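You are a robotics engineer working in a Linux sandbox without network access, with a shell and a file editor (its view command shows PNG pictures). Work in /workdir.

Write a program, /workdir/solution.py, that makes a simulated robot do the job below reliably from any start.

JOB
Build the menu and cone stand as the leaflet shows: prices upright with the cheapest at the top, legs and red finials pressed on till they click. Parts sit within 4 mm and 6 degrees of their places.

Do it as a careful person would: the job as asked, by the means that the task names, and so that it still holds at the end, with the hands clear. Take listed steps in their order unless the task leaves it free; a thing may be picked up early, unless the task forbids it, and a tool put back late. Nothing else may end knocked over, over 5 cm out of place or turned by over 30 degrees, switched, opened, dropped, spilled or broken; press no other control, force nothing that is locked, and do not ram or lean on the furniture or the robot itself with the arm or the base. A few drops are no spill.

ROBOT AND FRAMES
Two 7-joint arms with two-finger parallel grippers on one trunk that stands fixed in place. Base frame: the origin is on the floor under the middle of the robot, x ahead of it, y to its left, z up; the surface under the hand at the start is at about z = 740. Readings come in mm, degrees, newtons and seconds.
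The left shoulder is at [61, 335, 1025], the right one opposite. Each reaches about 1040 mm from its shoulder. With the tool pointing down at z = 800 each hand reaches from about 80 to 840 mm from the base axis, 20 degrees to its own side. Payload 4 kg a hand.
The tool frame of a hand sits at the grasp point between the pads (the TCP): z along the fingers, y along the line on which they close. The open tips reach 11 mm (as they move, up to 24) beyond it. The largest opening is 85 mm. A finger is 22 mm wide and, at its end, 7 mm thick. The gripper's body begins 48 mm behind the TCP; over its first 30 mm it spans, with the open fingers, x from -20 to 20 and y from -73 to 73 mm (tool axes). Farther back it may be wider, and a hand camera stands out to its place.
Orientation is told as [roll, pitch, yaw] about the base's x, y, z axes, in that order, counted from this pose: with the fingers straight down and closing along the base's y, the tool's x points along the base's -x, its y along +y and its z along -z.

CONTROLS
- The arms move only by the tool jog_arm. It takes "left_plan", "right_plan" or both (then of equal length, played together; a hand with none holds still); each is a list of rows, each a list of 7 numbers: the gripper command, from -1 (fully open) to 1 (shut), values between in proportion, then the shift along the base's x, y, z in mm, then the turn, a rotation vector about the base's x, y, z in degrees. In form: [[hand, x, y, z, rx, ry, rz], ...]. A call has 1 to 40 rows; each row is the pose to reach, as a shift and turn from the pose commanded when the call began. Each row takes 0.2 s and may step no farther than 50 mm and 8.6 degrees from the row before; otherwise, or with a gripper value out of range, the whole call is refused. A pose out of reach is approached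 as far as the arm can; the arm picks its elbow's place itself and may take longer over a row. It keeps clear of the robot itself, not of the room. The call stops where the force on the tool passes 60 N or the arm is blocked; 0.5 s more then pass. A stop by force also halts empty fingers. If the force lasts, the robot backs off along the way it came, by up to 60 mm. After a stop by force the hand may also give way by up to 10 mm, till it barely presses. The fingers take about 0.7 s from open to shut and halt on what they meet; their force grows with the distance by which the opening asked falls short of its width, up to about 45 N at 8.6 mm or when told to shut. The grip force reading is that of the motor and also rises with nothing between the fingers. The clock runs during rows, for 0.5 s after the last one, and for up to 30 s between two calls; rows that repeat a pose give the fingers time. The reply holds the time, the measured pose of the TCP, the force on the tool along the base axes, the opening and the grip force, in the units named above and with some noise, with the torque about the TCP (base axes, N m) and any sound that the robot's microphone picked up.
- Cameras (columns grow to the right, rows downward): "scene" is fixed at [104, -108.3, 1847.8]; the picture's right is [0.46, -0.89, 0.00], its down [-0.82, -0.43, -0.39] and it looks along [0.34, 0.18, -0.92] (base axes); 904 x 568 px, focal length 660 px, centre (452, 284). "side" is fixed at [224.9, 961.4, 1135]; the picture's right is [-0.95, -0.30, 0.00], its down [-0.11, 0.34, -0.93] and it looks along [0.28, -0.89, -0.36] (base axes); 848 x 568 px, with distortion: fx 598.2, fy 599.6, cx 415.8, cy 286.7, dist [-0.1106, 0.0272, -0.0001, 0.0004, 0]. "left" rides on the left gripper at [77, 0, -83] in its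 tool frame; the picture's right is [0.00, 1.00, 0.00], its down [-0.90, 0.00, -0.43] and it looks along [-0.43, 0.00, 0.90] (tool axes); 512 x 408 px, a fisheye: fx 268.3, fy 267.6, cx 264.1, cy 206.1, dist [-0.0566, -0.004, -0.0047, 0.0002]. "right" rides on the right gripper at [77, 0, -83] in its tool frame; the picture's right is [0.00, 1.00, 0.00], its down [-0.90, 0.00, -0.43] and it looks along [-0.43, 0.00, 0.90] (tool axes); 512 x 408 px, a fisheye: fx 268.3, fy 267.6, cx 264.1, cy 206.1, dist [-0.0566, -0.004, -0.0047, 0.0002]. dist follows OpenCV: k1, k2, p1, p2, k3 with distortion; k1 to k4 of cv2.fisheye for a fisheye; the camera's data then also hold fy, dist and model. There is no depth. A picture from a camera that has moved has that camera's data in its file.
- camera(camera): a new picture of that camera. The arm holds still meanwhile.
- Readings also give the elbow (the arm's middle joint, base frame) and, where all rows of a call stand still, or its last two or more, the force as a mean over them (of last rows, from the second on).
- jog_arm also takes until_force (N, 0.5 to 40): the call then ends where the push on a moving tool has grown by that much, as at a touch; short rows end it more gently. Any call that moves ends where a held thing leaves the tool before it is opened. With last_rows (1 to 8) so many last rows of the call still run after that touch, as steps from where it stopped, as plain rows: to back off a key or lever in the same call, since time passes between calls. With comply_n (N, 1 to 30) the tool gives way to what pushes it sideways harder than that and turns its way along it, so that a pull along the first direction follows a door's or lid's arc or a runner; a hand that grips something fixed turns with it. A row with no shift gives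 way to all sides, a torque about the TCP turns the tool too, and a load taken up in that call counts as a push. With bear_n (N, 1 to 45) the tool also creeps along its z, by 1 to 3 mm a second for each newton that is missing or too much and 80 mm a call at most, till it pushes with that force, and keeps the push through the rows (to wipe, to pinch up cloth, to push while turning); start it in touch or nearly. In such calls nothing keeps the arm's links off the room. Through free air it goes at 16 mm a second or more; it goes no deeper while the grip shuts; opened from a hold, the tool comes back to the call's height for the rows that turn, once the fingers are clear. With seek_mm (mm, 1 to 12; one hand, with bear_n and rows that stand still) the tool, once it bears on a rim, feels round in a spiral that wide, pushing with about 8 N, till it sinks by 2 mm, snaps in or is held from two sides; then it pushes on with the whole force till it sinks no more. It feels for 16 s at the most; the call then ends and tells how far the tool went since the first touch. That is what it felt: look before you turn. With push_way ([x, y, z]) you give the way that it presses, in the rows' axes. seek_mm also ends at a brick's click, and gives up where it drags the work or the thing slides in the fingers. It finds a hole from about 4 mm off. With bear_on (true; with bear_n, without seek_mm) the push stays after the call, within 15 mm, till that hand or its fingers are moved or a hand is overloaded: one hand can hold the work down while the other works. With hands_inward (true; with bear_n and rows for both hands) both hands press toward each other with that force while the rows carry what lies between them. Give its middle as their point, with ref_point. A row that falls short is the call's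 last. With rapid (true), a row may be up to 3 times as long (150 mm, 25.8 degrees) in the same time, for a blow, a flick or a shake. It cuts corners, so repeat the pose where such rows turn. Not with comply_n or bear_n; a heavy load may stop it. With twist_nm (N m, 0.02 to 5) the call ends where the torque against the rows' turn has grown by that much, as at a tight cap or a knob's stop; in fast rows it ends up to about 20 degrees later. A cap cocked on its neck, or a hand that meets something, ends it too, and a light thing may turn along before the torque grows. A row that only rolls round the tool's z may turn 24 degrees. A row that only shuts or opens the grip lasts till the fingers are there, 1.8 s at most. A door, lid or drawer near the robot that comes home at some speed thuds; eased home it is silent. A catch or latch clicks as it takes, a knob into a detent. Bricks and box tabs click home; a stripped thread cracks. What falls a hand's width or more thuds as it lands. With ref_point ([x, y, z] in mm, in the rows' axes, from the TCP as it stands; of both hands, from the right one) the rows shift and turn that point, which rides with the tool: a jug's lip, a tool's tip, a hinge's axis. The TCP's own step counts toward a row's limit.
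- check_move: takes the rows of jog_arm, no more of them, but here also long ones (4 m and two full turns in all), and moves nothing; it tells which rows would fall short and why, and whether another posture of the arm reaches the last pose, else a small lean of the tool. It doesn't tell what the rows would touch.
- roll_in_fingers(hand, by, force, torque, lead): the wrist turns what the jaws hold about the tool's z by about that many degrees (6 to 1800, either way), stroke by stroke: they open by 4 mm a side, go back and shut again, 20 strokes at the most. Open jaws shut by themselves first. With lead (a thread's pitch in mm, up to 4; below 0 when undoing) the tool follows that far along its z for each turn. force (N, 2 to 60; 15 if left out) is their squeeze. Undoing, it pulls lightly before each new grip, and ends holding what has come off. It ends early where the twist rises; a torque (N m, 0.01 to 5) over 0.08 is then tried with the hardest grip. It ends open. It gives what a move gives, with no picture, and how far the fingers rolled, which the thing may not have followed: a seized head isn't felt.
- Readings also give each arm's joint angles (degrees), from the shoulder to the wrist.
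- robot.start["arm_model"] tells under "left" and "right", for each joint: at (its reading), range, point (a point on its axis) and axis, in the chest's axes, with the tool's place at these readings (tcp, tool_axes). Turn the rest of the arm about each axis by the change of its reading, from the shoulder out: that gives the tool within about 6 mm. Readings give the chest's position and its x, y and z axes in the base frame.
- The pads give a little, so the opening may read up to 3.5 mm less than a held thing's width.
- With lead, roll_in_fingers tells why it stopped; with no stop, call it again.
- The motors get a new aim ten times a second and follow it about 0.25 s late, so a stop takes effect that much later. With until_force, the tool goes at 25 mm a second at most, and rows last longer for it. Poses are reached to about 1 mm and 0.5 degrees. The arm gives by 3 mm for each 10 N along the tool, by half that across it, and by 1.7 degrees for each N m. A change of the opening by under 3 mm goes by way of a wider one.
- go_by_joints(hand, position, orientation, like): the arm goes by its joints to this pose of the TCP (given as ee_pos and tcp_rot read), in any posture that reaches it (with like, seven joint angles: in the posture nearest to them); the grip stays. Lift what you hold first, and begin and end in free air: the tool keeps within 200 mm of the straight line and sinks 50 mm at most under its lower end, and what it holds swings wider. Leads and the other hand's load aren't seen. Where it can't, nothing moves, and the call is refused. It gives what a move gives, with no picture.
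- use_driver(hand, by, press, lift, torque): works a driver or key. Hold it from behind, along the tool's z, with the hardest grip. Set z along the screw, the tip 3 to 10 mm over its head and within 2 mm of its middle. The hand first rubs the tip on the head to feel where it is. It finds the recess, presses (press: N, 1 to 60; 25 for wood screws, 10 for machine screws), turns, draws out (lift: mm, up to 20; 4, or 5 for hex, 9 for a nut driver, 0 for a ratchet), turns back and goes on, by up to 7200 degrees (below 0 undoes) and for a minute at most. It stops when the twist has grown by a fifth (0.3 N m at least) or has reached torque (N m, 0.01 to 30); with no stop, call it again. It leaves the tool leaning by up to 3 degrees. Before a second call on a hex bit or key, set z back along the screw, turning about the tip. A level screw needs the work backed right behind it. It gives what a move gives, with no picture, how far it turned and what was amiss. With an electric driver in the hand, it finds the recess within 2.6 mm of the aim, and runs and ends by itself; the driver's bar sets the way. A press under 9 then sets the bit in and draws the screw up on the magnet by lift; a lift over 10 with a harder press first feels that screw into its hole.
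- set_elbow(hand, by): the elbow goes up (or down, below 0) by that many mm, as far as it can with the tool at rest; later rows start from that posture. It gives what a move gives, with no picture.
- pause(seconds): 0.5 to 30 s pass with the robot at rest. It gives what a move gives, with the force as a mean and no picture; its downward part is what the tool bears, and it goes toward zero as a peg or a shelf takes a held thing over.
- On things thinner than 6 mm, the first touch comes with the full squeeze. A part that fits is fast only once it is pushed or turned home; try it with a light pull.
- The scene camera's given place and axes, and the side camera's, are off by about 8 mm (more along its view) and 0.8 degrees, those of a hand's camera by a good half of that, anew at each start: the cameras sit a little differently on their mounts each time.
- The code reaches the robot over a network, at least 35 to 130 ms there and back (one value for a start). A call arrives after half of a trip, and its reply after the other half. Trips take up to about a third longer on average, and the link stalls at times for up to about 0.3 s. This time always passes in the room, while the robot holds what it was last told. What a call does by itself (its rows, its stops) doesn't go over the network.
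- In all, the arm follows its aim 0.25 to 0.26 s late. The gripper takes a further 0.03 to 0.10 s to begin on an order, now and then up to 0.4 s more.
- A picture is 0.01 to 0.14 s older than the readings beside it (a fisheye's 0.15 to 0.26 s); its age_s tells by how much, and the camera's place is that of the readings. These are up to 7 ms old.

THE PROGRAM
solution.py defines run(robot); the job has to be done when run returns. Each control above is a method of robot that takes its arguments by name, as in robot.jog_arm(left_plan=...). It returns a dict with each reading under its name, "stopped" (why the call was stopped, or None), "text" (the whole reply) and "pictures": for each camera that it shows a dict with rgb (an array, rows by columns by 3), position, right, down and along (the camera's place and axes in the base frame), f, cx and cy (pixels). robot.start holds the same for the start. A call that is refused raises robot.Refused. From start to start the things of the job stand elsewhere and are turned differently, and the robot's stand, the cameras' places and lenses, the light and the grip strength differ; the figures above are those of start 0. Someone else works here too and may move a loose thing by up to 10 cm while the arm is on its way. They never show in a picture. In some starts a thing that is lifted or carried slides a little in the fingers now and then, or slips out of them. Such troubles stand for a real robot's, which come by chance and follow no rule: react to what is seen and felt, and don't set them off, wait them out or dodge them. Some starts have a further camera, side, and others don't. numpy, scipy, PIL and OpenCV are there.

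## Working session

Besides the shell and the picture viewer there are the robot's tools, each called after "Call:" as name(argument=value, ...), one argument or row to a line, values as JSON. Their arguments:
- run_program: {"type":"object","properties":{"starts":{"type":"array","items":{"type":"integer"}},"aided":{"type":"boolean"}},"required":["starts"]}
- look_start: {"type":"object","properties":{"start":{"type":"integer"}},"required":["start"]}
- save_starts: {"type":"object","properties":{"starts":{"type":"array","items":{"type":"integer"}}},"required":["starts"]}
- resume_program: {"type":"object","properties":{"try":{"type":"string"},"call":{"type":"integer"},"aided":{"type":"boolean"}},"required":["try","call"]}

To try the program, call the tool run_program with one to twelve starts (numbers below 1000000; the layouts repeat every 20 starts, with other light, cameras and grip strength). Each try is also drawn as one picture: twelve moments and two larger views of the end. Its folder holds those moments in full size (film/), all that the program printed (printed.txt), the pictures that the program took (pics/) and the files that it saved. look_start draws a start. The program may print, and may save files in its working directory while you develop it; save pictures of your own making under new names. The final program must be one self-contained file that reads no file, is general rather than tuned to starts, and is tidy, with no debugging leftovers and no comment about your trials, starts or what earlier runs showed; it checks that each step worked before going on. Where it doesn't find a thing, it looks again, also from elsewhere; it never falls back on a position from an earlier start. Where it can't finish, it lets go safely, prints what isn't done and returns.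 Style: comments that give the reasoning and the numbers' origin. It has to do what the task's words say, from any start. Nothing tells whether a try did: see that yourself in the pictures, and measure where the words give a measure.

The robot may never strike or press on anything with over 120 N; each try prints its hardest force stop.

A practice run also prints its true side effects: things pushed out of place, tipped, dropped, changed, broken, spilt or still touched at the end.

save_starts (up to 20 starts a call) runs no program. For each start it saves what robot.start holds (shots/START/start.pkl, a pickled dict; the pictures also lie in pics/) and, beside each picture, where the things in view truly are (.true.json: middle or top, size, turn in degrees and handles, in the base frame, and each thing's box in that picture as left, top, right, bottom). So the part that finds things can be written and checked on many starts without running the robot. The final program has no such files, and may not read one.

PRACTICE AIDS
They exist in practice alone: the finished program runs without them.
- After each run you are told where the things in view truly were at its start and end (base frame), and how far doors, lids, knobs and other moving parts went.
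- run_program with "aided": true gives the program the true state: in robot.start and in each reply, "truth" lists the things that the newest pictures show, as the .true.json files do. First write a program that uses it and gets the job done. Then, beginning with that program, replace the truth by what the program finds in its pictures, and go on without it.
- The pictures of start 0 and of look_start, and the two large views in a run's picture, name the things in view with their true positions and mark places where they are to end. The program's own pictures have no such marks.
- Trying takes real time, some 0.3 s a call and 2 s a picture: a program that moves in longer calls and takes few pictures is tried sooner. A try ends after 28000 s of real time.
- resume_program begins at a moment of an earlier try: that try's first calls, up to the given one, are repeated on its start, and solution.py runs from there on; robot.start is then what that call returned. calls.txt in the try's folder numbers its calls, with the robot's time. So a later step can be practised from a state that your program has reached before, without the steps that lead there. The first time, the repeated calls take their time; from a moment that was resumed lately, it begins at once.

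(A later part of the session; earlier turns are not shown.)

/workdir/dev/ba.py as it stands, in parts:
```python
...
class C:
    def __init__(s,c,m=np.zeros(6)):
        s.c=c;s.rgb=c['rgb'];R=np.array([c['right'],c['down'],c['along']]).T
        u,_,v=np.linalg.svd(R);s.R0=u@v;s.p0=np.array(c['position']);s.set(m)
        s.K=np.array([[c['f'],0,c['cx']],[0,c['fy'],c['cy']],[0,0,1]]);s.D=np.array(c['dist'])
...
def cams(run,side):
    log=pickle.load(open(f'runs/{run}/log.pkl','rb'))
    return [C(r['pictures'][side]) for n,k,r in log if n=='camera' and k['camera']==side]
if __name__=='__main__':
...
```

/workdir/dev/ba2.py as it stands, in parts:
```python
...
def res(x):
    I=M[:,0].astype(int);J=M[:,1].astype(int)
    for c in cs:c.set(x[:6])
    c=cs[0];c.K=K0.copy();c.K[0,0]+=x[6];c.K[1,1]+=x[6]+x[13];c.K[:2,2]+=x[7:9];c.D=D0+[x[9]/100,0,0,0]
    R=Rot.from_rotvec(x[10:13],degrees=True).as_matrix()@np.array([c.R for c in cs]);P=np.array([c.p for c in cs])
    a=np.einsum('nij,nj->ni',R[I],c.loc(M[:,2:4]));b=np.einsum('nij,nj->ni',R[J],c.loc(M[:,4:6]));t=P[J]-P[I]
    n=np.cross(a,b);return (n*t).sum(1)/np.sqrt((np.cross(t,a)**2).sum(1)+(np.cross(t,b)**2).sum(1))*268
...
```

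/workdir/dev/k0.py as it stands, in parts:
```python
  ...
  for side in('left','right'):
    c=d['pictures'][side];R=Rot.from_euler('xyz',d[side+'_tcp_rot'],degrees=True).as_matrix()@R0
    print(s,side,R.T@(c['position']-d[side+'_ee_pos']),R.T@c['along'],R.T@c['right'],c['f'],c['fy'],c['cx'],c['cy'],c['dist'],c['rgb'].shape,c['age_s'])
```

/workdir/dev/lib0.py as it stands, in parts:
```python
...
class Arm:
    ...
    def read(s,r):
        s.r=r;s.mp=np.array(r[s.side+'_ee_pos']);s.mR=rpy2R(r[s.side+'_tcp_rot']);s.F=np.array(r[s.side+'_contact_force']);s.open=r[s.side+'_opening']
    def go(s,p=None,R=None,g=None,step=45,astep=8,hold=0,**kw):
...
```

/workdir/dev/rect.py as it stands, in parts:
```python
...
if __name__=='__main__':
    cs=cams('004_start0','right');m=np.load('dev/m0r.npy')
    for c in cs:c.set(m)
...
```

View /workdir/dev/t.png

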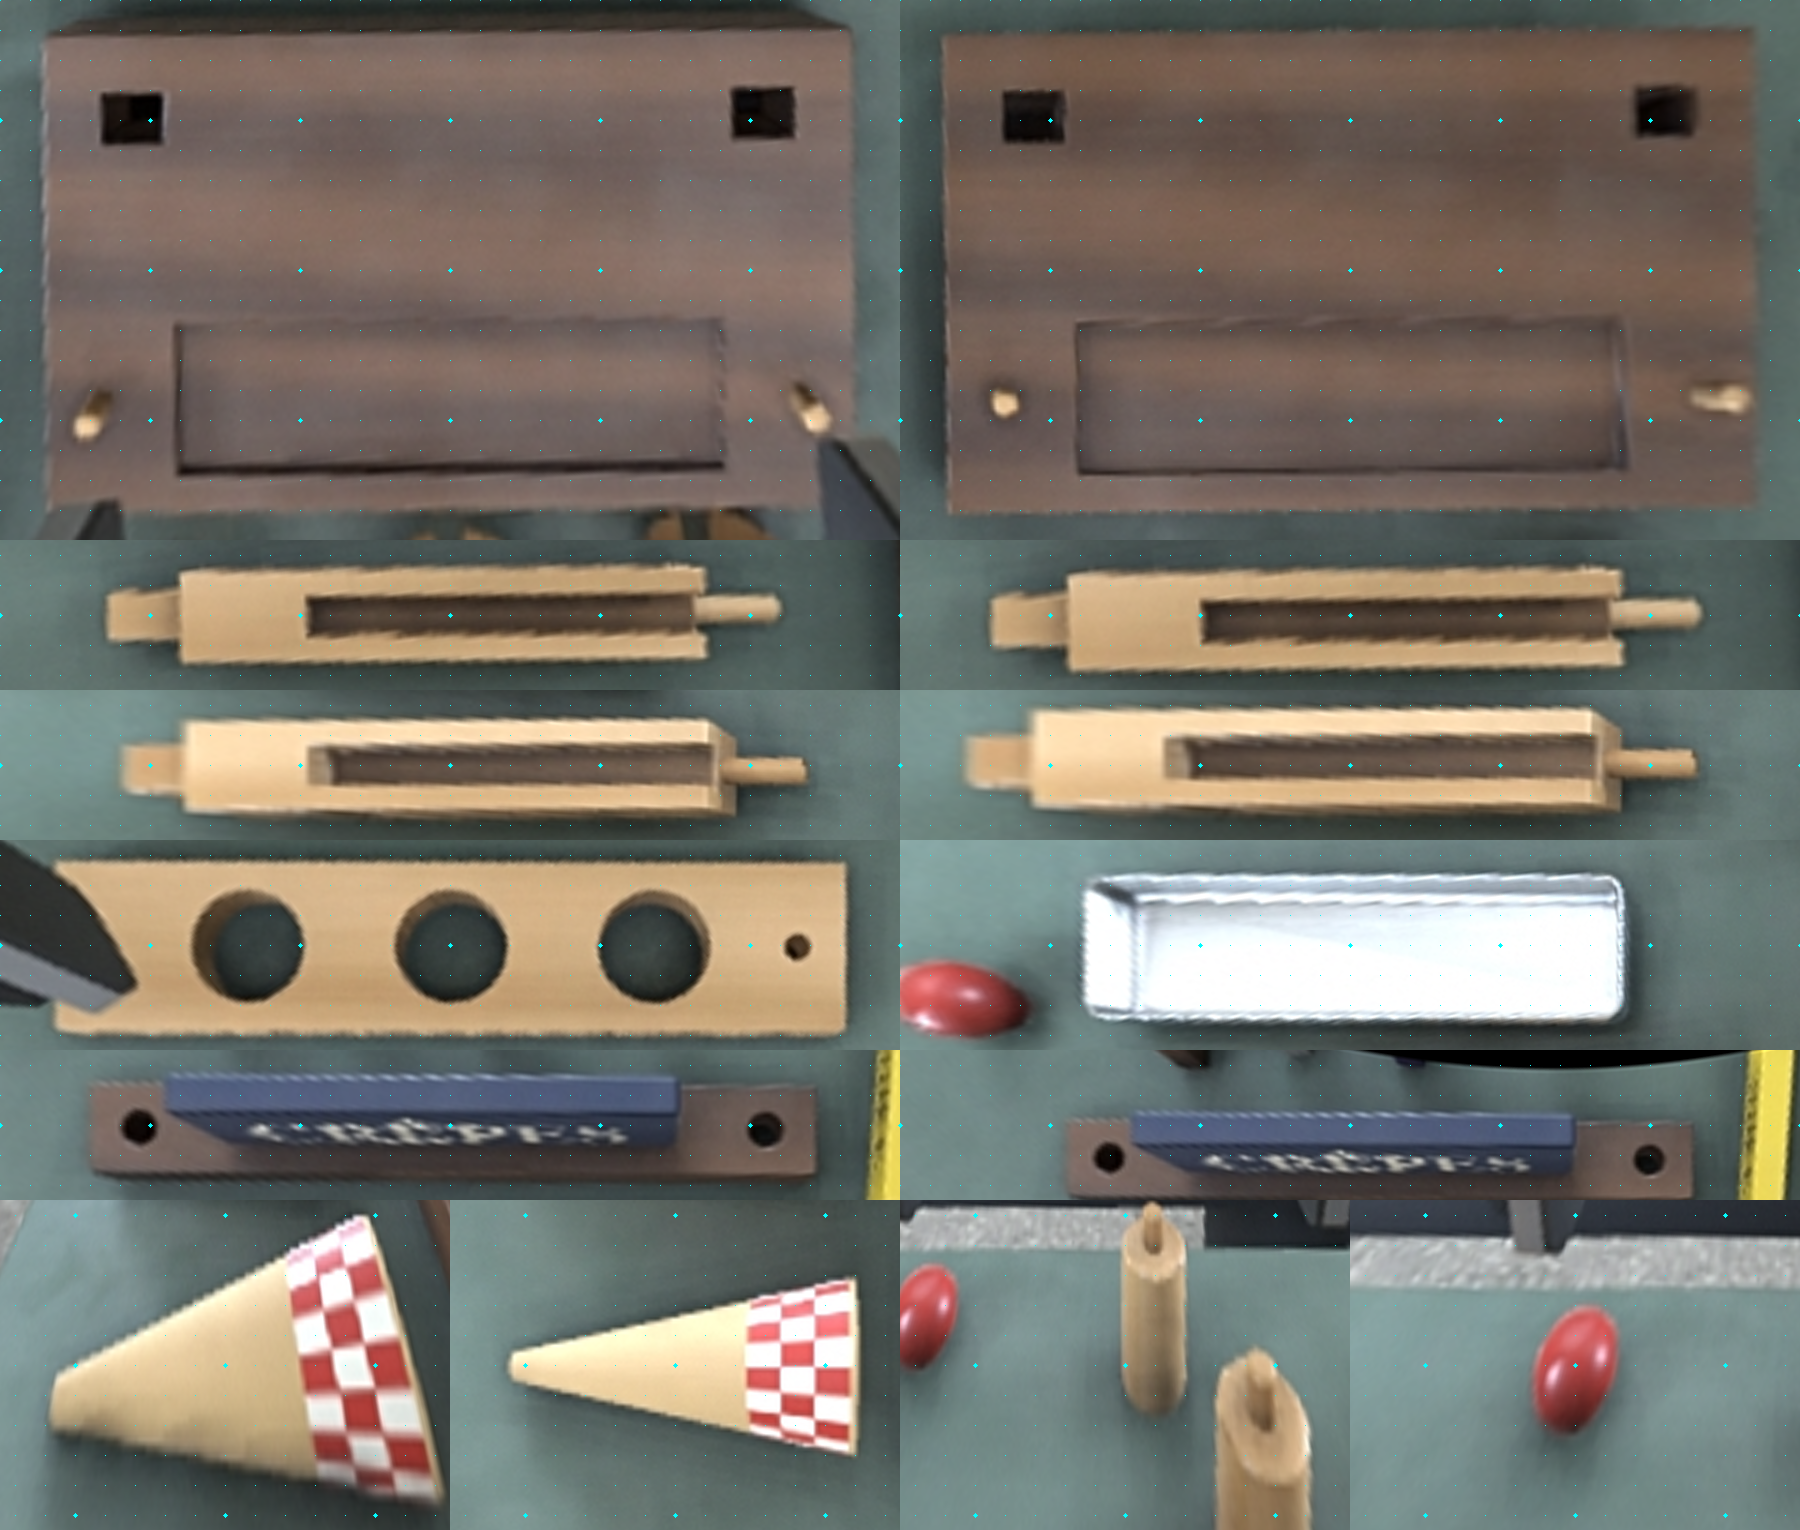

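```bash
cd /workdir; mkdir -p src; cat > src/10_geometry.py <<'E'
import itertools
import math

import cv2
import numpy as np
from scipy.spatial.transform import Rotation

# ======================================================================
# Poses: 4x4 matrices in mm; angles in degrees
# ======================================================================

TABLE_Z = 740.0
TOOL_DOWN = np.diag([-1.0, 1.0, -1.0])      # the tool's axes at roll = pitch = yaw = 0
UP = np.array([0.0, 0.0, 1.0])


def turn(vector):
    """Rotation matrix of a rotation vector."""
    return Rotation.from_rotvec(np.asarray(vector, float), degrees=True).as_matrix()


def turn_of(matrix):
    """Rotation vector of a rotation matrix."""
    return Rotation.from_matrix(matrix).as_rotvec(degrees=True)


def pose(place=(0, 0, 0), axes=None):
    T = np.eye(4)
    T[:3, 3] = place
    if axes is not None:
        T[:3, :3] = axes
    return T


def yawed(place, yaw):
    return pose(place, turn([0, 0, yaw]))


def inverse(T):
    return pose(-T[:3, :3].T @ T[:3, 3], T[:3, :3].T)


def carry(T, points):
    return np.asarray(points, float) @ T[:3, :3].T + T[:3, 3]


def shifted(T, shift):
    return pose(T[:3, 3] + shift, T[:3, :3])


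def turned(T, vector, about):
    """T turned by a rotation vector about a point, both in the base frame."""
    R = turn(vector)
    return pose(about + R @ (T[:3, 3] - about), R @ T[:3, :3])


def gap(A, B):
    """Distance and angle between two poses."""
    return (float(np.linalg.norm(A[:3, 3] - B[:3, 3])),
            float(np.linalg.norm(turn_of(A[:3, :3] @ B[:3, :3].T))))


def unit(v):
    v = np.asarray(v, float)
    return v / (np.linalg.norm(v, axis=-1, keepdims=True) + 1e-12)


def angle_between(a, b):
    return math.degrees(math.acos(np.clip(unit(a) @ unit(b), -1, 1)))


def heading(v):
    return math.degrees(math.atan2(v[1], v[0]))


def level(azimuth):
    """The level unit vector of that heading."""
    return np.array([math.cos(math.radians(azimuth)), math.sin(math.radians(azimuth)), 0.0])


class Boxes:
    """A set of oriented boxes, for asking what hides a point and what is near it."""

    def __init__(self, centres=(), axes=(), halves=()):
        self.centres = np.array(centres, float).reshape(-1, 3)
        self.axes = np.array(axes, float).reshape(-1, 3, 3)
        self.halves = np.array(halves, float).reshape(-1, 3)

    @staticmethod
    def spanning(*spans):
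        """Upright boxes, each given as (x0, x1, y0, y1, z0, z1)."""
        s = np.array(spans, float).reshape(-1, 3, 2)
        return Boxes(s.mean(2), [np.eye(3)] * len(s), abs(s[..., 1] - s[..., 0]) / 2)

    @staticmethod
    def union(sets):
        sets = [Boxes()] + list(sets)
        return Boxes(*(np.concatenate([getattr(b, name) for b in sets])
                       for name in ("centres", "axes", "halves")))

    def at(self, T):
        return Boxes(carry(T, self.centres), T[:3, :3] @ self.axes, self.halves)

    def grown(self, by):
        return Boxes(self.centres, self.axes, self.halves + by)

    def local(self, points):
        """The points in each box's own frame: (point, box, 3)."""
        flat = points @ self.axes.transpose(1, 0, 2).reshape(3, -1)
        return flat.reshape(len(points), -1, 3) - np.einsum("bi,bij->bj", self.centres, self.axes)

    def hide(self, points, eye):
        """Which points have a box between them and the eye."""
        if not len(self.centres) or not len(points):
            return np.zeros(len(points), bool)
        start = self.local(points)
        way = self.local(eye[None]) - start
        way[abs(way) < 1e-9] = 1e-9
        middle, half = -start / way, self.halves / abs(way)
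        enter, leave = (middle - half).max(2), (middle + half).min(2)
        return (np.maximum(enter, 0) < np.minimum(leave, 1)).any(1)

    def distance(self, points, within=80.0):
        """Signed distance of each point to the nearest box, capped at `within`."""
        best = np.full(len(points), within)
        low, high = points.min(0) - within, points.max(0) + within
        extent = np.einsum("bij,bj->bi", abs(self.axes), self.halves)
        near = ((self.centres + extent > low) & (self.centres - extent < high)).all(1)
        for centre, axes, half in zip(self.centres[near], self.axes[near], self.halves[near]):
            out = abs((points - centre) @ axes) - half
            deepest = np.maximum(np.maximum(out[:, 0], out[:, 1]), out[:, 2])
            np.maximum(out, 0, out=out)
            best = np.minimum(best, np.sqrt(np.einsum("ni,ni->n", out, out)) + np.minimum(deepest, 0))
        return best

    def skin(self, step):
        """Points on the boxes' faces, at most `step` apart."""
        found = []
        for centre, axes, half in zip(self.centres, self.axes, self.halves):
            ticks = [np.linspace(-1, 1, int(np.ceil(2 * h / step)) + 1) for h in half]
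            grid = np.stack(np.meshgrid(*ticks), -1).reshape(-1, 3)
            found.append(centre + (grid[abs(grid).max(1) == 1] * half) @ axes.T)
        return np.concatenate(found)


E
cat > src/20_shapes.py <<'E'
# ======================================================================
# The kit. Sizes were measured in calibrated hand-camera pictures.
# Each part's frame has z up as the part sits in the finished stand.
# ======================================================================

class Shape:
    """A part as the camera sees it (its edges) and as the hand meets it (its boxes)."""

    def __init__(self):
        self.lines, self.rounds, self.holes, self.balls = [], [], [], []
        self.solid = Boxes()        # holds the whole part
        self.core = Boxes()         # lies wholly inside it, to tell its own hidden edges

    def block(self, *span, edges=True):
        box = Boxes.spanning(span)
        self.solid = Boxes.union([self.solid, box])
        self.core = Boxes.union([self.core, box.grown(-0.3)])
        if edges:
            self.frame(*span)
        return self

    def frame(self, x0, x1, y0, y1, z0, z1):
        for z in (z0, z1):
            self.rim(x0, x1, y0, y1, z)
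        for x, y in itertools.product((x0, x1), (y0, y1)):
            self.line((x, y, z0), (x, y, z1))
        return self

    def rim(self, x0, x1, y0, y1, z):
        return self.line((x0, y0, z), (x1, y0, z), (x1, y1, z), (x0, y1, z), (x0, y0, z))

    def line(self, *corners):
        self.lines += [np.array(pair, float) for pair in zip(corners, corners[1:])]
        return self

    def round(self, x, y, z0, z1, r0, r1=None):
        """A cylinder or cone along z."""
        r1 = r0 if r1 is None else r1
        self.rounds.append((x, y, z0, z1, r0, r1))
        count = 1 if r0 == r1 else 6
        zs, rs = np.linspace(z0, z1, count + 1), np.linspace(r0, r1, count + 1)
        for i in range(count):
            outer, inner = max(rs[i:i + 2]), 0.69 * min(rs[i:i + 2])
            self.solid = Boxes.union([self.solid, Boxes.spanning(
                (x - outer, x + outer, y - outer, y + outer, zs[i], zs[i + 1]))])
            self.core = Boxes.union([self.core, Boxes.spanning(
                (x - inner, x + inner, y - inner, y + inner, zs[i] + 0.3, zs[i + 1] - 0.3))])
        return self

    def hole(self, x, y, z, r):
        self.holes.append((x, y, z, r))
        return self

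    def ball(self, z, r):
        self.balls.append((z, r))
        self.solid = Boxes.union([self.solid, Boxes.spanning((-r, r, -r, r, z - r, z + r))])
        return self

    def outline(self, eye, step):
        """Points about `step` apart on the edges and outlines seen from `eye` (part frame).

        Returns the points, their tangents and the number of the edge each lies on.
        """
        pieces = []

        def straight(a, b):
            length = np.linalg.norm(b - a)
            count = max(2, int(length / step))
            # Corners are left out: there the picture's edge is rounded off.
            share = np.linspace(0, 1, count)[:, None] * 0.9 + 0.05 if length > 30 else \
                (np.arange(count)[:, None] + 1) / (count + 1)
            pieces.append((a + share * (b - a), np.tile(unit(b - a), (count, 1))))

        def circle(centre, r, u, v, keep=None):
            phi = np.linspace(0, 2 * np.pi, max(12, int(9 * r / step)), endpoint=False)[:, None]
            out, along = np.cos(phi) * u + np.sin(phi) * v, np.cos(phi) * v - np.sin(phi) * u
            points = centre + r * out
            shown = slice(None) if keep is None else keep(points, out)
            pieces.append((points[shown], along[shown]))

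        ex, ey = np.eye(3)[:2]
        for a, b in self.lines:
            straight(a, b)
        for x, y, z, r in self.holes:
            circle(np.array([x, y, z]), r, ex, ey)
        for x, y, z0, z1, r0, r1 in self.rounds:
            slope = (r1 - r0) / (z1 - z0)
            for z, r, cap_seen in ((z0, r0, eye[2] < z0), (z1, r1, eye[2] > z1)):
                circle(np.array([x, y, z]), r, ex, ey, lambda p, out: cap_seen | (
                    ((eye - p) * (out - slope * UP)).sum(1) > 0))
            # The outline is where the wall's normal stands square to the line of sight.
            aside = np.array([eye[0] - x, eye[1] - y, 0])
            cosine = (r0 + slope * (eye[2] - z0)) / (np.linalg.norm(aside) + 1e-9)
            for side in (-1, 1):
                if abs(cosine) < 1:
                    out = level(heading(aside) + side * math.degrees(math.acos(cosine)))
                    straight(np.array([x, y, z0]) + r0 * out, np.array([x, y, z1]) + r1 * out)
                else:
                    pieces.append((np.zeros((0, 3)),) * 2)
        for z, r in self.balls:
            sight = eye - z * UP
            near = r / np.linalg.norm(sight)
            u = unit(np.cross(sight, [0.3, 0.9, 0.1]))
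            circle(z * UP + r * near * unit(sight), r * math.sqrt(1 - near ** 2), u, np.cross(unit(sight), u))
        points, tangents = (np.concatenate(column) for column in zip(*pieces))
        edges = np.concatenate([np.full(len(p), i) for i, (p, _) in enumerate(pieces)])
        seen = ~self.core.hide(points, eye)
        return points[seen], tangents[seen], edges[seen]


FOOT_TOP = 32.0
SOCKET_X, SOCKET_Y = 105.0, 51.5        # the posts' sockets, in the foot's frame
PEG_X, PEG_Y = 116.0, -42.0             # the legs' pegs; the trough's recess lies between them
POST_TOP = 175.0                        # the post's upper shoulder, from its lower one
TENON = 26.0
PIN = 31.0
GROOVE_END = 42.0
SLAT_HEIGHT = 22.0
RAIL_HEIGHT = 16.0
LEG_TOP = 50.0
CONE_HOLE_X = 67.0


def make_shapes():
    foot = Shape().block(-135, 135, -80, 80, 0, FOOT_TOP).rim(-91, 91, PEG_Y - 25, PEG_Y + 25, FOOT_TOP)
    for s in (-1, 1):
        foot.rim(s * SOCKET_X - 10.5, s * SOCKET_X + 10.5, SOCKET_Y - 8.7, SOCKET_Y + 8.7, FOOT_TOP)
        foot.round(s * PEG_X, PEG_Y, FOOT_TOP, FOOT_TOP + 15, 4)

    # The post's groove opens toward its +x.
    post = Shape().block(-10, 10, -8.2, 8.2, -TENON, 0).round(0, 0, POST_TOP, POST_TOP + PIN, 4.7)
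    post.block(-15, 15, -15, 15, 0, GROOVE_END, edges=False).block(-15, 7, -15, 15, 0, POST_TOP, edges=False)
    post.rim(-15, 15, -15, 15, 0).line((15, -7, GROOVE_END), (15, 7, GROOVE_END))
    post.line((-15, -15, POST_TOP), (-15, 15, POST_TOP)).line((7, -7, POST_TOP), (7, 7, POST_TOP))
    for s in (-1, 1):
        post.block(-15, 15, 7 * s, 15 * s, 0, POST_TOP, edges=False)
        post.line((-15, 15 * s, 0), (-15, 15 * s, POST_TOP), (15, 15 * s, POST_TOP), (15, 15 * s, 0))
        post.line((15, 7 * s, GROOVE_END), (15, 7 * s, POST_TOP), (7, 7 * s, POST_TOP))

    slat = Shape().block(-96.5, 96.5, -6, 6, 0, SLAT_HEIGHT)

    top_rail = Shape().block(-122, 122, -15, 15, 0, RAIL_HEIGHT).block(-74, 74, -5, 5, RAIL_HEIGHT, 56)
    cone_rail = Shape().block(-132, 132, -28, 28, 0, 15)
    for s in (-1, 1):
        top_rail.hole(s * SOCKET_X, 0, RAIL_HEIGHT, 5.7)
        cone_rail.hole(s * PEG_X, 0, 15, 4.5)
    for x in (-CONE_HOLE_X, 0, CONE_HOLE_X):
        cone_rail.hole(x, 0, 15, 18.5)

    trough = Shape().block(-90, 90, -24, 24, 0, 17)
    leg = Shape().round(0, 0, 0, LEG_TOP, 12).round(0, 0, LEG_TOP, LEG_TOP + 13, 4)
    finial = Shape().ball(12.5, 12.5)
    cone = Shape().round(0, 0, 0, 115, 5, 28)
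    return {"foot": foot, "post": post, "slat": slat, "top rail": top_rail, "cone rail": cone_rail,
            "trough": trough, "leg": leg, "finial": finial, "cone": cone}


SHAPES = make_shapes()


# ----------------------------------------------------------------------
# The hand, in the tool frame
# ----------------------------------------------------------------------

def tip_reach(opening):
    """How far the fingertips stand beyond the TCP: 11 mm open, 24 shut, on a 57 mm link."""
    return math.sqrt(57.15 ** 2 - (opening / 2 - 4.9) ** 2) - 32.7


def finger_boxes(opening):
    """The pads, and the links that carry them."""
    y, tip = opening / 2, tip_reach(opening)
    spans = []
    for s in (-1, 1):
        spans += [(-11, 11, s * y, s * (y + 7.5), tip - 38, tip),
                  (-14, 14, s * (y + 1), s * (y + 14), tip - 46, tip - 27),
                  (-20, 20, s * (y + 1), s * (y + 31), tip - 66, tip - 38),
                  (-20, 20, 0, s * (55 + 0.22 * opening), -85, tip - 62)]
    return Boxes.spanning(*spans, (-38, 38, -40, 40, -145, -62))


E
cat > src/30_vision.py <<'E'
# ======================================================================
# Pictures, and fitting the parts' shapes to their edges
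# ======================================================================

class Mount:
    """How a camera truly sits against the place it reports (6 numbers, in its own axes)."""

    def __init__(self, spread_mm, spread_deg):
        self.error = np.zeros(6)
        self.spread = np.array([spread_mm] * 3 + [spread_deg] * 3)


class View:
    """One picture. For a hand camera, `hand` gives the gripper's boxes in the base frame."""

    def __init__(self, picture, mount, hand=None):
        self.mount, self.hand = mount, hand or Boxes()
        u, _, v = np.linalg.svd(np.array([picture["right"], picture["down"], picture["along"]], float).T)
        self.reported = pose(picture["position"], u @ v)
        self.focal = np.array([picture["f"], picture.get("fy", picture["f"])], float)
        self.centre = np.array([picture["cx"], picture["cy"]], float)
        self.fisheye = picture.get("model") == "fisheye"
        self.dist = np.array(picture.get("dist", [0] * 5), float)
        self.rgb = np.asarray(picture["rgb"])
        # Colour differences count double, as dark wood on the green cloth differs in little else.
        self.tones = cv2.cvtColor(self.rgb.astype(np.float32), cv2.COLOR_RGB2YCrCb) * np.float32([1, 2, 2])
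        self.usable = np.zeros(self.rgb.shape[:2], np.uint8)
        self.usable[3:-3, 3:-3] = 1
        if self.fisheye:    # the picture's corners are black beyond 262 px from its middle
            rows, columns = np.indices(self.usable.shape)
            self.usable[np.hypot(columns - self.centre[0], rows - self.centre[1]) > 250] = 0

    @property
    def T(self):
        return self.reported @ pose(self.mount.error[:3], turn(self.mount.error[3:]))

    def project(self, points):
        T = self.T
        p = (points - T[:3, 3]) @ T[:3, :3]
        r = np.hypot(p[..., 0], p[..., 1]) + 1e-9
        k = self.dist
        if self.fisheye:
            t = np.minimum(np.arctan2(r, p[..., 2]), 1.4)
            scale = t * (1 + t ** 2 * (k[0] + t ** 2 * (k[1] + t ** 2 * (k[2] + t ** 2 * k[3])))) / r
        else:
            t = np.minimum(r / np.maximum(p[..., 2], 1e-6), 1.5)
            scale = t * (1 + t ** 2 * (k[0] + t ** 2 * (k[1] + t ** 2 * k[4]))) / r
        return p[..., :2] * scale[..., None] * self.focal + self.centre

    def rays(self, pixels):
        K = np.array([[self.focal[0], 0, self.centre[0]], [0, self.focal[1], self.centre[1]], [0, 0, 1]])
        undo = cv2.fisheye.undistortPoints if self.fisheye else cv2.undistortPoints
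        flat = undo(np.asarray(pixels, float).reshape(-1, 1, 2), K, self.dist).reshape(-1, 2)
        return unit(np.c_[flat, np.ones(len(flat))]) @ self.T[:3, :3].T

    def inside(self, pixels):
        height, width = self.usable.shape
        u, v = np.rint(pixels[..., 0]).astype(int), np.rint(pixels[..., 1]).astype(int)
        return self.usable[np.clip(v, 0, height - 1), np.clip(u, 0, width - 1)] > 0

    def edge_samples(self, shape, T, others):
        """The part's edge points that this picture should show.

        Returns their places, their pixels, the edges' normals in the picture, how far
        each moves along that normal per mm of shift (a row of 3), and their edge numbers.
        """
        eye = self.T[:3, 3]
        local_eye = carry(inverse(T), eye)
        step = np.clip(4 * np.linalg.norm(local_eye) / self.focal[0], 2, 6)
        points, tangents, edges = shape.outline(local_eye, step)
        points, tangents = carry(T, points), tangents @ T[:3, :3].T
        pixels = self.project(points)
        keep = self.inside(pixels)
        keep[keep] = ~Boxes.union([self.hand, others]).hide(points[keep], eye)
        points, tangents, edges, pixels = points[keep], tangents[keep], edges[keep], pixels[keep]
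        slopes = np.stack([self.project(points + 0.1 * e) - pixels for e in np.eye(3)], -1) / 0.1
        along = unit(np.einsum("nij,nj->ni", slopes, tangents))
        normals = along[:, ::-1] * [1, -1]
        # Two edges within 2.5 px blur into one, and a point seen end-on has no edge.
        apart = pixels[:, None] - pixels[None]
        across = abs(np.einsum("nmi,ni->nm", apart, normals))
        crowded = ((across < 2.5) & (across > 0.6) & (abs(np.einsum("nmi,ni->nm", apart, along)) < 3)
                   & (abs(along @ along.T) > 0.9) & (edges[:, None] != edges[None])).any(1)
        keep = ~crowded & (np.linalg.norm(np.cross(tangents, unit(points - eye)), axis=1) > 0.15)
        return (points[keep], pixels[keep], normals[keep],
                np.einsum("ni,nij->nj", normals, slopes)[keep], edges[keep])

    def edges_across(self, pixels, normals, reach):
        """The picture's edges on each normal, within `reach` px: their offsets and strengths (0..1)."""
        ticks = np.arange(-reach - 1.5, reach + 1.6, 0.5)
        profile = 0
        for side in (-1.2, 0, 1.2):
            at = (pixels + side * normals[:, ::-1] * [1, -1])[:, None] + ticks[:, None] * normals[:, None]
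            at = at.astype(np.float32)
            profile = profile + cv2.remap(self.tones, at[..., 0], at[..., 1], cv2.INTER_CUBIC,
                                          borderMode=cv2.BORDER_REPLICATE) / 3
        slope = np.linalg.norm(profile[:, 3:] - profile[:, :-3], axis=2)
        light = profile[:, 1:-2, 0] + 40
        before, here, after = slope[:, :-2], slope[:, 1:-1], slope[:, 2:]
        peak = (here > before) & (here >= after)
        offsets = (ticks[2:-3] + 0.25) + 0.25 * (after - before) / np.maximum(2 * here - before - after, 1e-6)
        # The camera's sharpening puts a faint echo beside each strong edge.
        peak &= here > 0.35 * cv2.dilate(here, np.ones((1, 13), np.uint8))
        contrast = here / light[:, 1:-1]
        strength = np.where(peak, contrast ** 2 / (contrast ** 2 + 0.11 ** 2), 0)
        best = np.argsort(-strength, axis=1)[:, :5]
        return np.take_along_axis(offsets * peak, best, 1), np.take_along_axis(strength, best, 1)


class Guess:
    """A part's pose under fitting. It may shift and turn about the axes of `frame`, by about `spread`."""

    def __init__(self, shape, T, frame, spread, others=None):
        self.shape, self.first, self.frame = shape, T, frame
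        self.spread, self.others = np.array(spread, float), others or Boxes()
        self.change = np.zeros(6)
        self.support = 0.0      # the share of its expected edge points that the pictures show
        self.count = 0
        self.doubt = self.spread.copy()

    @property
    def T(self):
        return self.frame @ pose(self.change[:3], turn(self.change[3:])) @ inverse(self.frame) @ self.first


def lever(slopes, points, frame):
    """How edge points move in the picture for shifts along, and turns about, the frame's axes."""
    return np.c_[slopes @ frame[:3, :3], np.radians(np.cross(points - frame[:3, 3], slopes) @ frame[:3, :3])]


def fit(guesses, views, blur=3.0, mounts=()):
    """Move the guesses (and those mounts) till their edges lie on the pictures' edges.

    Each edge point is drawn toward the picture's edges near it, weighted by their strength
    and by a bell whose width shrinks from `blur` px, the error allowed at the outset, to 0.5 px.
    """
    movers = list(guesses) + list(mounts)
    size = 6 * len(movers)
    spread = np.concatenate([m.spread for m in movers])
    widths = [blur]
    while widths[-1] > 0.5:
        widths.append(max(0.5, widths[-1] * 0.62))
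    for width in widths + [0.5]:
        blocks = []
        for i, guess in enumerate(guesses):
            for view in views:
                points, pixels, normals, slopes, _ = view.edge_samples(guess.shape, guess.T, guess.others)
                if not len(points):
                    continue
                rows = np.zeros((len(points), size))
                rows[:, 6 * i:6 * i + 6] = lever(slopes, points, guess.frame @ pose(guess.change[:3]))
                if view.mount in movers:
                    j = 6 * movers.index(view.mount)
                    rows[:, j:j + 6] = -lever(slopes, points, view.T)
                blocks.append((rows, *view.edges_across(pixels, normals, math.ceil(2.5 * width + 1)),
                               np.full(len(points), i)))
        if not blocks:
            return
        rows, offsets, strengths, owner = (np.concatenate(column) for column in zip(*blocks))
        now = np.concatenate([g.change for g in guesses] + [m.error for m in mounts])
        step = np.zeros(size)
        for _ in range(6):
            bell = strengths * np.exp(-0.5 * ((offsets - (rows @ step)[:, None]) / width) ** 2)
            weights = bell / (bell.sum(1, keepdims=True) + 0.15)
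            # Neighbouring points err together, so each counts as good to twice the bell's width.
            normal = (rows.T * weights.sum(1)) @ rows / (2 * width) ** 2 + np.diag(spread ** -2.0)
            step = np.linalg.solve(normal, rows.T @ (weights * offsets).sum(1) / (2 * width) ** 2 - now / spread ** 2)
        for i, mover in enumerate(movers):
            (mover.change if i < len(guesses) else mover.error)[:] += step[6 * i:6 * i + 6]
    doubt = np.sqrt(np.diag(np.linalg.inv(normal)))
    shown = (strengths * (abs(offsets - (rows @ step)[:, None]) < 0.9)).max(1)
    for i, guess in enumerate(guesses):
        guess.count = int((owner == i).sum())
        guess.support = float(shown[owner == i].sum() / (guess.count + 3))
        guess.doubt = doubt[6 * i:6 * i + 6]


E
cat > dev/common.py <<'E'
import glob,pickle,sys,os,json,time
for f in sorted(glob.glob('/workdir/src/[0-9]*.py')):
    exec(compile(open(f).read(),f,'exec'))
np.set_printoptions(precision=2,suppress=True,linewidth=170)
def tool_of(r,side): return pose(r[side+'_ee_pos'],Rotation.from_euler('xyz',r[side+'_tcp_rot'],degrees=True).as_matrix()@TOOL_DOWN)
def load_views(run,mounts=None):
    log=pickle.load(open(f'/workdir/runs/{run}/log.pkl','rb'))
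    mounts=mounts or {k:Mount(5,.6) if k in('left','right') else Mount(10,1) for k in('left','right','scene','side')}
    out=[];last=None
    for i,(n,k,r) in enumerate(log):
        if 'left_ee_pos' in r:last=r
        for cam,p in r['pictures'].items():
            if 'rgb' not in p and 'jpg' in p: p['rgb']=cv2.imdecode(p['jpg'],1)
            if cam in('left','right'):
                v=View(p,mounts[cam],finger_boxes(last[cam+'_opening']).grown(1).at(tool_of(last,cam)));v.tool=tool_of(last,cam);v.opening=last[cam+'_opening']
            else: v=View(p,mounts[cam])
            v.cam=cam;v.call=i;out.append(v)
    return out,mounts
def draw(v,items,s=2,boxes=None):
    im=cv2.resize(v.rgb,None,fx=s,fy=s,interpolation=cv2.INTER_CUBIC)
    for it in items:
        sh,T,o=(it.shape,it.T,it.others) if isinstance(it,Guess) else it
        P,px,n,_,_=v.edge_samples(sh,T,o or Boxes())
        if not len(P):continue
        off,st=v.edges_across(px,n,2);good=(st*(abs(off)<.9)).max(1)>.4
        for p,g in zip(px,good): cv2.circle(im,tuple(np.rint((p+.5)*s-.5).astype(int).tolist()),1 if s>2 else 0,(0,255,0) if g else (255,0,255),-1)
    if boxes is not None:
        for p in v.project(boxes.skin(3)): cv2.circle(im,tuple(np.rint((p+.5)*s-.5).astype(int).tolist()),0,(255,255,0),-1)
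    return im[::-1,::-1].copy() if v.fisheye else im
def sheet(ims,c,out='/workdir/dev/t.png'):
    h=max(i.shape[0] for i in ims);w=max(i.shape[1] for i in ims)
    W=np.zeros((h*((len(ims)+c-1)//c),w*c,3),'u1')
    for k,i in enumerate(ims): W[k//c*h:k//c*h+i.shape[0],k%c*w:k%c*w+i.shape[1]]=i
    cv2.imwrite(out,W[...,::-1])
E
cat > dev/dims.py <<'E'
exec(open('/workdir/dev/common.py').read())
vs,M=load_views('004_start0');M['right'].error[:]=np.load('dev/m0r.npy')
rv=[v for v in vs if v.cam=='right'][1:20]
def lying(c,yaw,zc,tilt=90):
    a=level(yaw);z=a*np.sin(np.radians(tilt))+UP*np.cos(np.radians(tilt));y=unit(np.cross(z,UP));R=np.c_[np.cross(y,z),y,z]
    return pose(np.array(c)-z*zc,R)
# legs by triangulation
v=rv[16]
P=[('foot',yawed([524,24,740],-95)),('post',lying([528,-279,755],82,90)),('post',lying([452,-290,755],90,90)),('top rail',yawed([458,233,740],0)),('trough',yawed([385,-322,740],85)),('cone rail',yawed([691,-210,740],-105)),('finial',yawed([290,-266,740],0)),
('slat',yawed([614,302,740],-94)),('slat',yawed([533,408,740],-99))]+[('cone',lying([348,y,755],0,57.5,79)) for y in(125,33,-59)]
sc=[v for v in vs if v.cam=='scene'][0]
def hit(v,uv,z): d=v.rays([uv])[0];return v.T[:3,3]+d*(z-v.T[2,3])/d[2]
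off=np.array([290,-266,752])-hit(sc,(597,496),752)
for uv in((545,428),(547,461)):
    p=hit(sc,uv,768)+off;print(p);P.append(('leg',yawed([p[0],p[1],740],0)))
G=[]
for i,(n,T) in enumerate(P):
    o=Boxes.union([SHAPES[m].solid.at(U) for j,(m,U) in enumerate(P) if j!=i])
    c=carry(T,SHAPES[n].solid.centres.mean(0))
    G.append(Guess(SHAPES[n],T,pose(c),[5,5,2 if n in('cone','finial') else .01,*([2,2] if n=='cone' else [.01,.01]),3],o))
t=time.time();fit(G,rv,4);fit(G,rv,1.5,[M['right']]);print(time.time()-t,M['right'].error)
for (n,T),g in zip(P,G):print(n,g.change,round(g.support,2),g.count,g.T[:3,3])
sheet([draw(rv[i],G) for i in(1,5,14,15)],2)
# per edge offsets
for k in(0,1,2,3,4,5,6,7,11,12,13):
    g=G[k];n=P[k][0];E={}
    for v in rv:
        X,px,nn,sl,ed=v.edge_samples(g.shape,g.T,g.others)
        if not len(X):continue
        off,st=v.edges_across(px,nn,4);b=(st*np.exp(-.5*(off/1.8)**2)).argmax(1);off=off[np.arange(len(b)),b];st=st[np.arange(len(b)),b]
        for x,s,e,o,w in zip(carry(inverse(g.T),X),sl@g.T[:3,:3],ed,off,st):
            if w>.5:E.setdefault(e,[]).append([*x,*s,o])
    print('==',n);S=g.shape;nl=len(S.lines);nh=len(S.holes)
    def solve(A,b):
        w=np.ones(len(b))
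        for _ in range(10):
            x=np.linalg.solve((A.T*w)@A+np.eye(A.shape[1])*.5,(A.T*w)@b);w=1/(1+((A@x-b)/.4)**2)
        return x
    if k in(2,13):continue
    for e in sorted(E):
        a=np.array(E[e])
        if len(a)<15:continue
        if e<nl:
            if S.lines[e][:,2].max()>0 or n=='post':print(' ',S.lines[e].ravel().round(1).tolist(),len(a),solve(a[:,3:6],a[:,6]).round(1))
        else:
            c=S.holes[e-nl][:2] if e<nl+nh else (S.rounds[(e-nl-nh)//4][:2] if S.rounds else (0,0))
            out=unit(np.c_[a[:,:2]-c,np.zeros(len(a))]) if not S.balls else unit(a[:,:3]-[0,0,12.5])
            print('  hole' if e<nl+nh else '  round',c,(e-nl-nh)%4,len(a),solve(np.c_[a[:,3:6],(a[:,3:6]*out).sum(1)],a[:,6]).round(1))
E
python3 dev/dims.py
```

```text
[ 345.71 -147.71  768.  ]
[ 299.52 -172.3   768.  ]
17.338643789291382 [ 0.18 -1.22 -8.56 -0.02  0.62  0.45]
foot [-0.23  0.52  0.02 -0.02 -0.01  0.5 ] 0.64 4440 [523.8   24.76 740.03]
post [-0.11 -0.48 -0.01 -0.   -0.    0.44] 0.83 2917 [ 515.95 -368.68  755.  ]
post [-0.3  -0.5  -0.01 -0.01 -0.    0.23] 0.84 2845 [ 452.01 -380.5   755.  ]
top rail [ 0.36 -0.88 -0.    0.   -0.   -0.28] 0.73 1185 [458.36 232.12 740.  ]
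trough [ 0.05  0.52 -0.   -0.    0.   -0.1 ] 0.61 1455 [ 385.05 -321.48  740.  ]
cone rail [ 0.07  0.01  0.01  0.   -0.   -0.15] 0.88 3349 [ 691.07 -209.99  740.01]
finial [-0.52  0.32  0.43  0.    0.   -0.  ] 0.8 213 [ 289.48 -265.68  740.43]
slat [-0.82  0.36 -0.   -0.    0.    0.23] 0.69 335 [613.18 302.36 740.  ]
slat [ 0.02 -0.71 -0.    0.    0.    0.15] 0.69 251 [533.02 407.29 740.  ]
cone [ 0.54 -0.03  0.08  0.01  0.23 -0.12] 0.82 720 [292.05 125.08 744.33]
cone [ 0.42 -0.1   0.12 -0.    0.41  0.05] 0.84 1003 [291.9   32.86 744.55]
cone [ 0.43 -0.22  0.37 -0.    0.46  0.04] 0.89 1228 [291.9  -59.25 744.85]
leg [-1.63 -0.75 -0.   -0.    0.   -0.  ] 0.69 817 [ 344.08 -148.46  740.  ]
leg [-0.97 -1.03 -0.    0.    0.    0.  ] 0.68 690 [ 298.55 -173.32  740.  ]
== foot
  [-135.0, -80.0, 32.0, 135.0, -80.0, 32.0] 643 [-0.   0.2  0.8]
  [135.0, -80.0, 32.0, 135.0, 80.0, 32.0] 426 [0.3 0.  1.3]
  [135.0, 80.0, 32.0, -135.0, 80.0, 32.0] 499 [ 0.  -0.4  1.7]
  [-135.0, 80.0, 32.0, -135.0, -80.0, 32.0] 204 [ 0.5 -0.   1.1]
  [-135.0, -80.0, 0.0, -135.0, -80.0, 32.0] 22 [0.6 0.9 0. ]
  [-135.0, 80.0, 0.0, -135.0, 80.0, 32.0] 15 [ 0.3 -0.3 -0. ]
  [135.0, -80.0, 0.0, 135.0, -80.0, 32.0] 63 [-0.   0.2 -0. ]
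  [135.0, 80.0, 0.0, 135.0, 80.0, 32.0] 42 [ 0.4 -0.2 -0. ]
  [-91.0, -67.0, 32.0, 91.0, -67.0, 32.0] 382 [ 0.  -0.4  1.1]
  [91.0, -67.0, 32.0, 91.0, -17.0, 32.0] 97 [ 0.3 -0.   0.7]
  [91.0, -17.0, 32.0, -91.0, -17.0, 32.0] 276 [0.  0.7 0.7]
  [-91.0, -17.0, 32.0, -91.0, -67.0, 32.0] 89 [-0.4 -0.   0.7]
  [-115.5, 42.8, 32.0, -94.5, 42.8, 32.0] 26 [-0.   0.8  1.1]
  [-94.5, 42.8, 32.0, -94.5, 60.2, 32.0] 24 [-0.1 -0.   0.8]
  [-94.5, 60.2, 32.0, -115.5, 60.2, 32.0] 28 [0.  0.1 1.1]
  [-115.5, 60.2, 32.0, -115.5, 42.8, 32.0] 20 [ 0.3 -0.   0.7]
  [94.5, 42.8, 32.0, 115.5, 42.8, 32.0] 49 [0.  0.8 1.5]
  [115.5, 42.8, 32.0, 115.5, 60.2, 32.0] 38 [0.3 0.  1.1]
  [115.5, 60.2, 32.0, 94.5, 60.2, 32.0] 47 [-0.   0.4  1.2]
  [94.5, 60.2, 32.0, 94.5, 42.8, 32.0] 31 [0.5 0.  1.1]
  round (-116.0, -42.0) 0 30 [-0.1 -0.   0.8 -1. ]
  round (-116.0, -42.0) 1 67 [ 0.5 -0.2 -1.2 -0.4]
  round (-116.0, -42.0) 3 15 [-0.2 -0.3  0.  -0.3]
  round (116.0, -42.0) 0 61 [ 0.4  0.2  0.8 -0.7]
  round (116.0, -42.0) 1 143 [ 0.5 -0.1 -1.2 -0.3]
  round (116.0, -42.0) 2 36 [ 0.4 -0.2  0.  -0.2]
  round (116.0, -42.0) 3 36 [ 0.7 -0.1  0.   0. ]
== post
  [10.0, -8.2, -26.0, 10.0, 8.2, -26.0] 23 [-0.4  0.  -0. ]
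  [10.0, 8.2, -26.0, -10.0, 8.2, -26.0] 17 [ 0.  -0.1  0.7]
  [10.0, -8.2, -26.0, 10.0, -8.2, 0.0] 31 [-0.6  0.2  0. ]
  [10.0, 8.2, -26.0, 10.0, 8.2, 0.0] 41 [-0.4 -0.3 -0. ]
  [-15.0, -15.0, 0.0, 15.0, -15.0, 0.0] 31 [ 0.   0.1 -0.4]
  [15.0, -15.0, 0.0, 15.0, 15.0, 0.0] 46 [-0.5  0.   0.1]
  [15.0, 15.0, 0.0, -15.0, 15.0, 0.0] 31 [ 0.  -0.1  0.1]
  [15.0, -7.0, 42.0, 15.0, 7.0, 42.0] 30 [-0.6 -0.  -0.1]
  [-15.0, -15.0, 175.0, -15.0, 15.0, 175.0] 30 [ 0.1 -0.   0.2]
  [7.0, -7.0, 175.0, 7.0, 7.0, 175.0] 15 [-0.2  0.  -0.5]
  [-15.0, -15.0, 0.0, -15.0, -15.0, 175.0] 319 [0.7 0.1 0. ]
  [-15.0, -15.0, 175.0, 15.0, -15.0, 175.0] 57 [0.  0.1 0.8]
  [15.0, -15.0, 175.0, 15.0, -15.0, 0.0] 389 [-0.7  0.1  0. ]
  [15.0, -7.0, 42.0, 15.0, -7.0, 175.0] 355 [-0.4  0.  -0. ]
  [15.0, -7.0, 175.0, 7.0, -7.0, 175.0] 18 [ 0.  -0.2  0.3]
  [-15.0, 15.0, 0.0, -15.0, 15.0, 175.0] 160 [ 0.5 -0.1 -0. ]
  [-15.0, 15.0, 175.0, 15.0, 15.0, 175.0] 57 [-0.  -0.1  0.4]
  [15.0, 15.0, 175.0, 15.0, 15.0, 0.0] 443 [-0.3 -0.1 -0. ]
  [15.0, 7.0, 42.0, 15.0, 7.0, 175.0] 354 [-0.6 -0.1  0. ]
  [15.0, 7.0, 175.0, 7.0, 7.0, 175.0] 24 [ 0.  -0.5 -0.2]
  round (0, 0) 0 23 [ 0.   0.5  0.1 -1. ]
  round (0, 0) 1 142 [ 0.  -0.  -0.6 -1.2]
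  round (0, 0) 2 85 [ 0.1  0.1  0.  -0.3]
  round (0, 0) 3 82 [ 0.1 -0.2 -0.  -0.3]
== post
== top rail
  [-122.0, -15.0, 16.0, 122.0, -15.0, 16.0] 167 [ 0.   0.2 -0.8]
  [122.0, -15.0, 16.0, 122.0, 15.0, 16.0] 19 [-0.5  0.  -0.6]
  [122.0, 15.0, 16.0, -122.0, 15.0, 16.0] 48 [-0.   0.2 -0.3]
  [-74.0, -5.0, 16.0, 74.0, -5.0, 16.0] 148 [0.  1.  3.1]
  [-74.0, -5.0, 56.0, 74.0, -5.0, 56.0] 123 [-0.   0.1 -0.1]
  [74.0, 5.0, 56.0, -74.0, 5.0, 56.0] 115 [-0.   0.7 -0.4]
  [-74.0, -5.0, 16.0, -74.0, -5.0, 56.0] 29 [-0.4 -0.2  0. ]
  [74.0, -5.0, 16.0, 74.0, -5.0, 56.0] 39 [0.7 0.3 0. ]
  hole (-105.0, 0) 2 59 [ 0.1  0.4 -0.7 -0.1]
  hole (105.0, 0) 3 66 [-0.   0.4 -0.5 -0.2]
== trough
  [-90.0, -24.0, 17.0, 90.0, -24.0, 17.0] 443 [ 0.  -0.1 -0.6]
  [90.0, -24.0, 17.0, 90.0, 24.0, 17.0] 145 [ 0.1 -0.  -0.8]
  [90.0, 24.0, 17.0, -90.0, 24.0, 17.0] 334 [ 0.   0.3 -0.5]
  [-90.0, 24.0, 17.0, -90.0, -24.0, 17.0] 52 [-0.3 -0.   0.1]
  [90.0, 24.0, 0.0, 90.0, 24.0, 17.0] 19 [-2.  -1.1  0. ]
== cone rail
  [-132.0, -28.0, 15.0, 132.0, -28.0, 15.0] 537 [-0.  -0.2  0.1]
  [132.0, -28.0, 15.0, 132.0, 28.0, 15.0] 130 [ 0.1  0.  -0.2]
  [132.0, 28.0, 15.0, -132.0, 28.0, 15.0] 569 [0.  0.1 0.2]
  [-132.0, 28.0, 15.0, -132.0, -28.0, 15.0] 86 [-0.2 -0.  -0.1]
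  [-132.0, -28.0, 0.0, -132.0, -28.0, 15.0] 19 [ 0.3 -0.2  0. ]
  [132.0, -28.0, 0.0, 132.0, -28.0, 15.0] 19 [ 0.2  0.2 -0. ]
  hole (-116.0, 0) 3 116 [-0.1 -0.1  0.1 -0.4]
  hole (116.0, 0) 0 144 [-0.1 -0.1 -0.  -0.4]
  hole (-67.0, 0) 1 381 [-1.1 -0.   0.   0.2]
  hole (0, 0) 2 422 [-0.  -0.1  0.1  0.1]
  hole (67.0, 0) 3 391 [ 0.9 -0.1  0.1  0.1]
== finial
  round (0, 0) 0 213 [ 0.   0.  -0.4  0.3]
== slat
  [-96.5, -6.0, 22.0, 96.5, -6.0, 22.0] 88 [ 0.  -0.  -1.9]
  [96.5, 6.0, 22.0, -96.5, 6.0, 22.0] 98 [ 0.   0.2 -0.6]
== cone
  round (0, 0) 0 56 [-0.2 -0.1 -0.2 -0.6]
  round (0, 0) 1 525 [-0.   0.   0.  -0.1]
  round (0, 0) 2 302 [-0.1  0.2 -0.1  0.3]
  round (0, 0) 3 316 [-0.   1.4  0.2 -1.1]
== leg
  round (0, 0) 0 129 [ 0.  -0.   0.5 -0.2]
  round (0, 0) 1 209 [-0.1  0.1 -1.   0. ]
  round (0, 0) 2 114 [ 0.  -0.2 -0.  -0.1]
  round (0, 0) 3 112 [ 0.   0.  -0.   0.1]
  round (0, 0) 0 38 [-0.  -0.1 -0.4 -0.2]
  round (0, 0) 1 105 [-0.3  0.2 -1.3 -0.3]
  round (0, 0) 2 24 [-0.3 -0.4  0.  -0.4]
  round (0, 0) 3 17 [ 0.  -0.3 -0.  -0.1]
== leg
```

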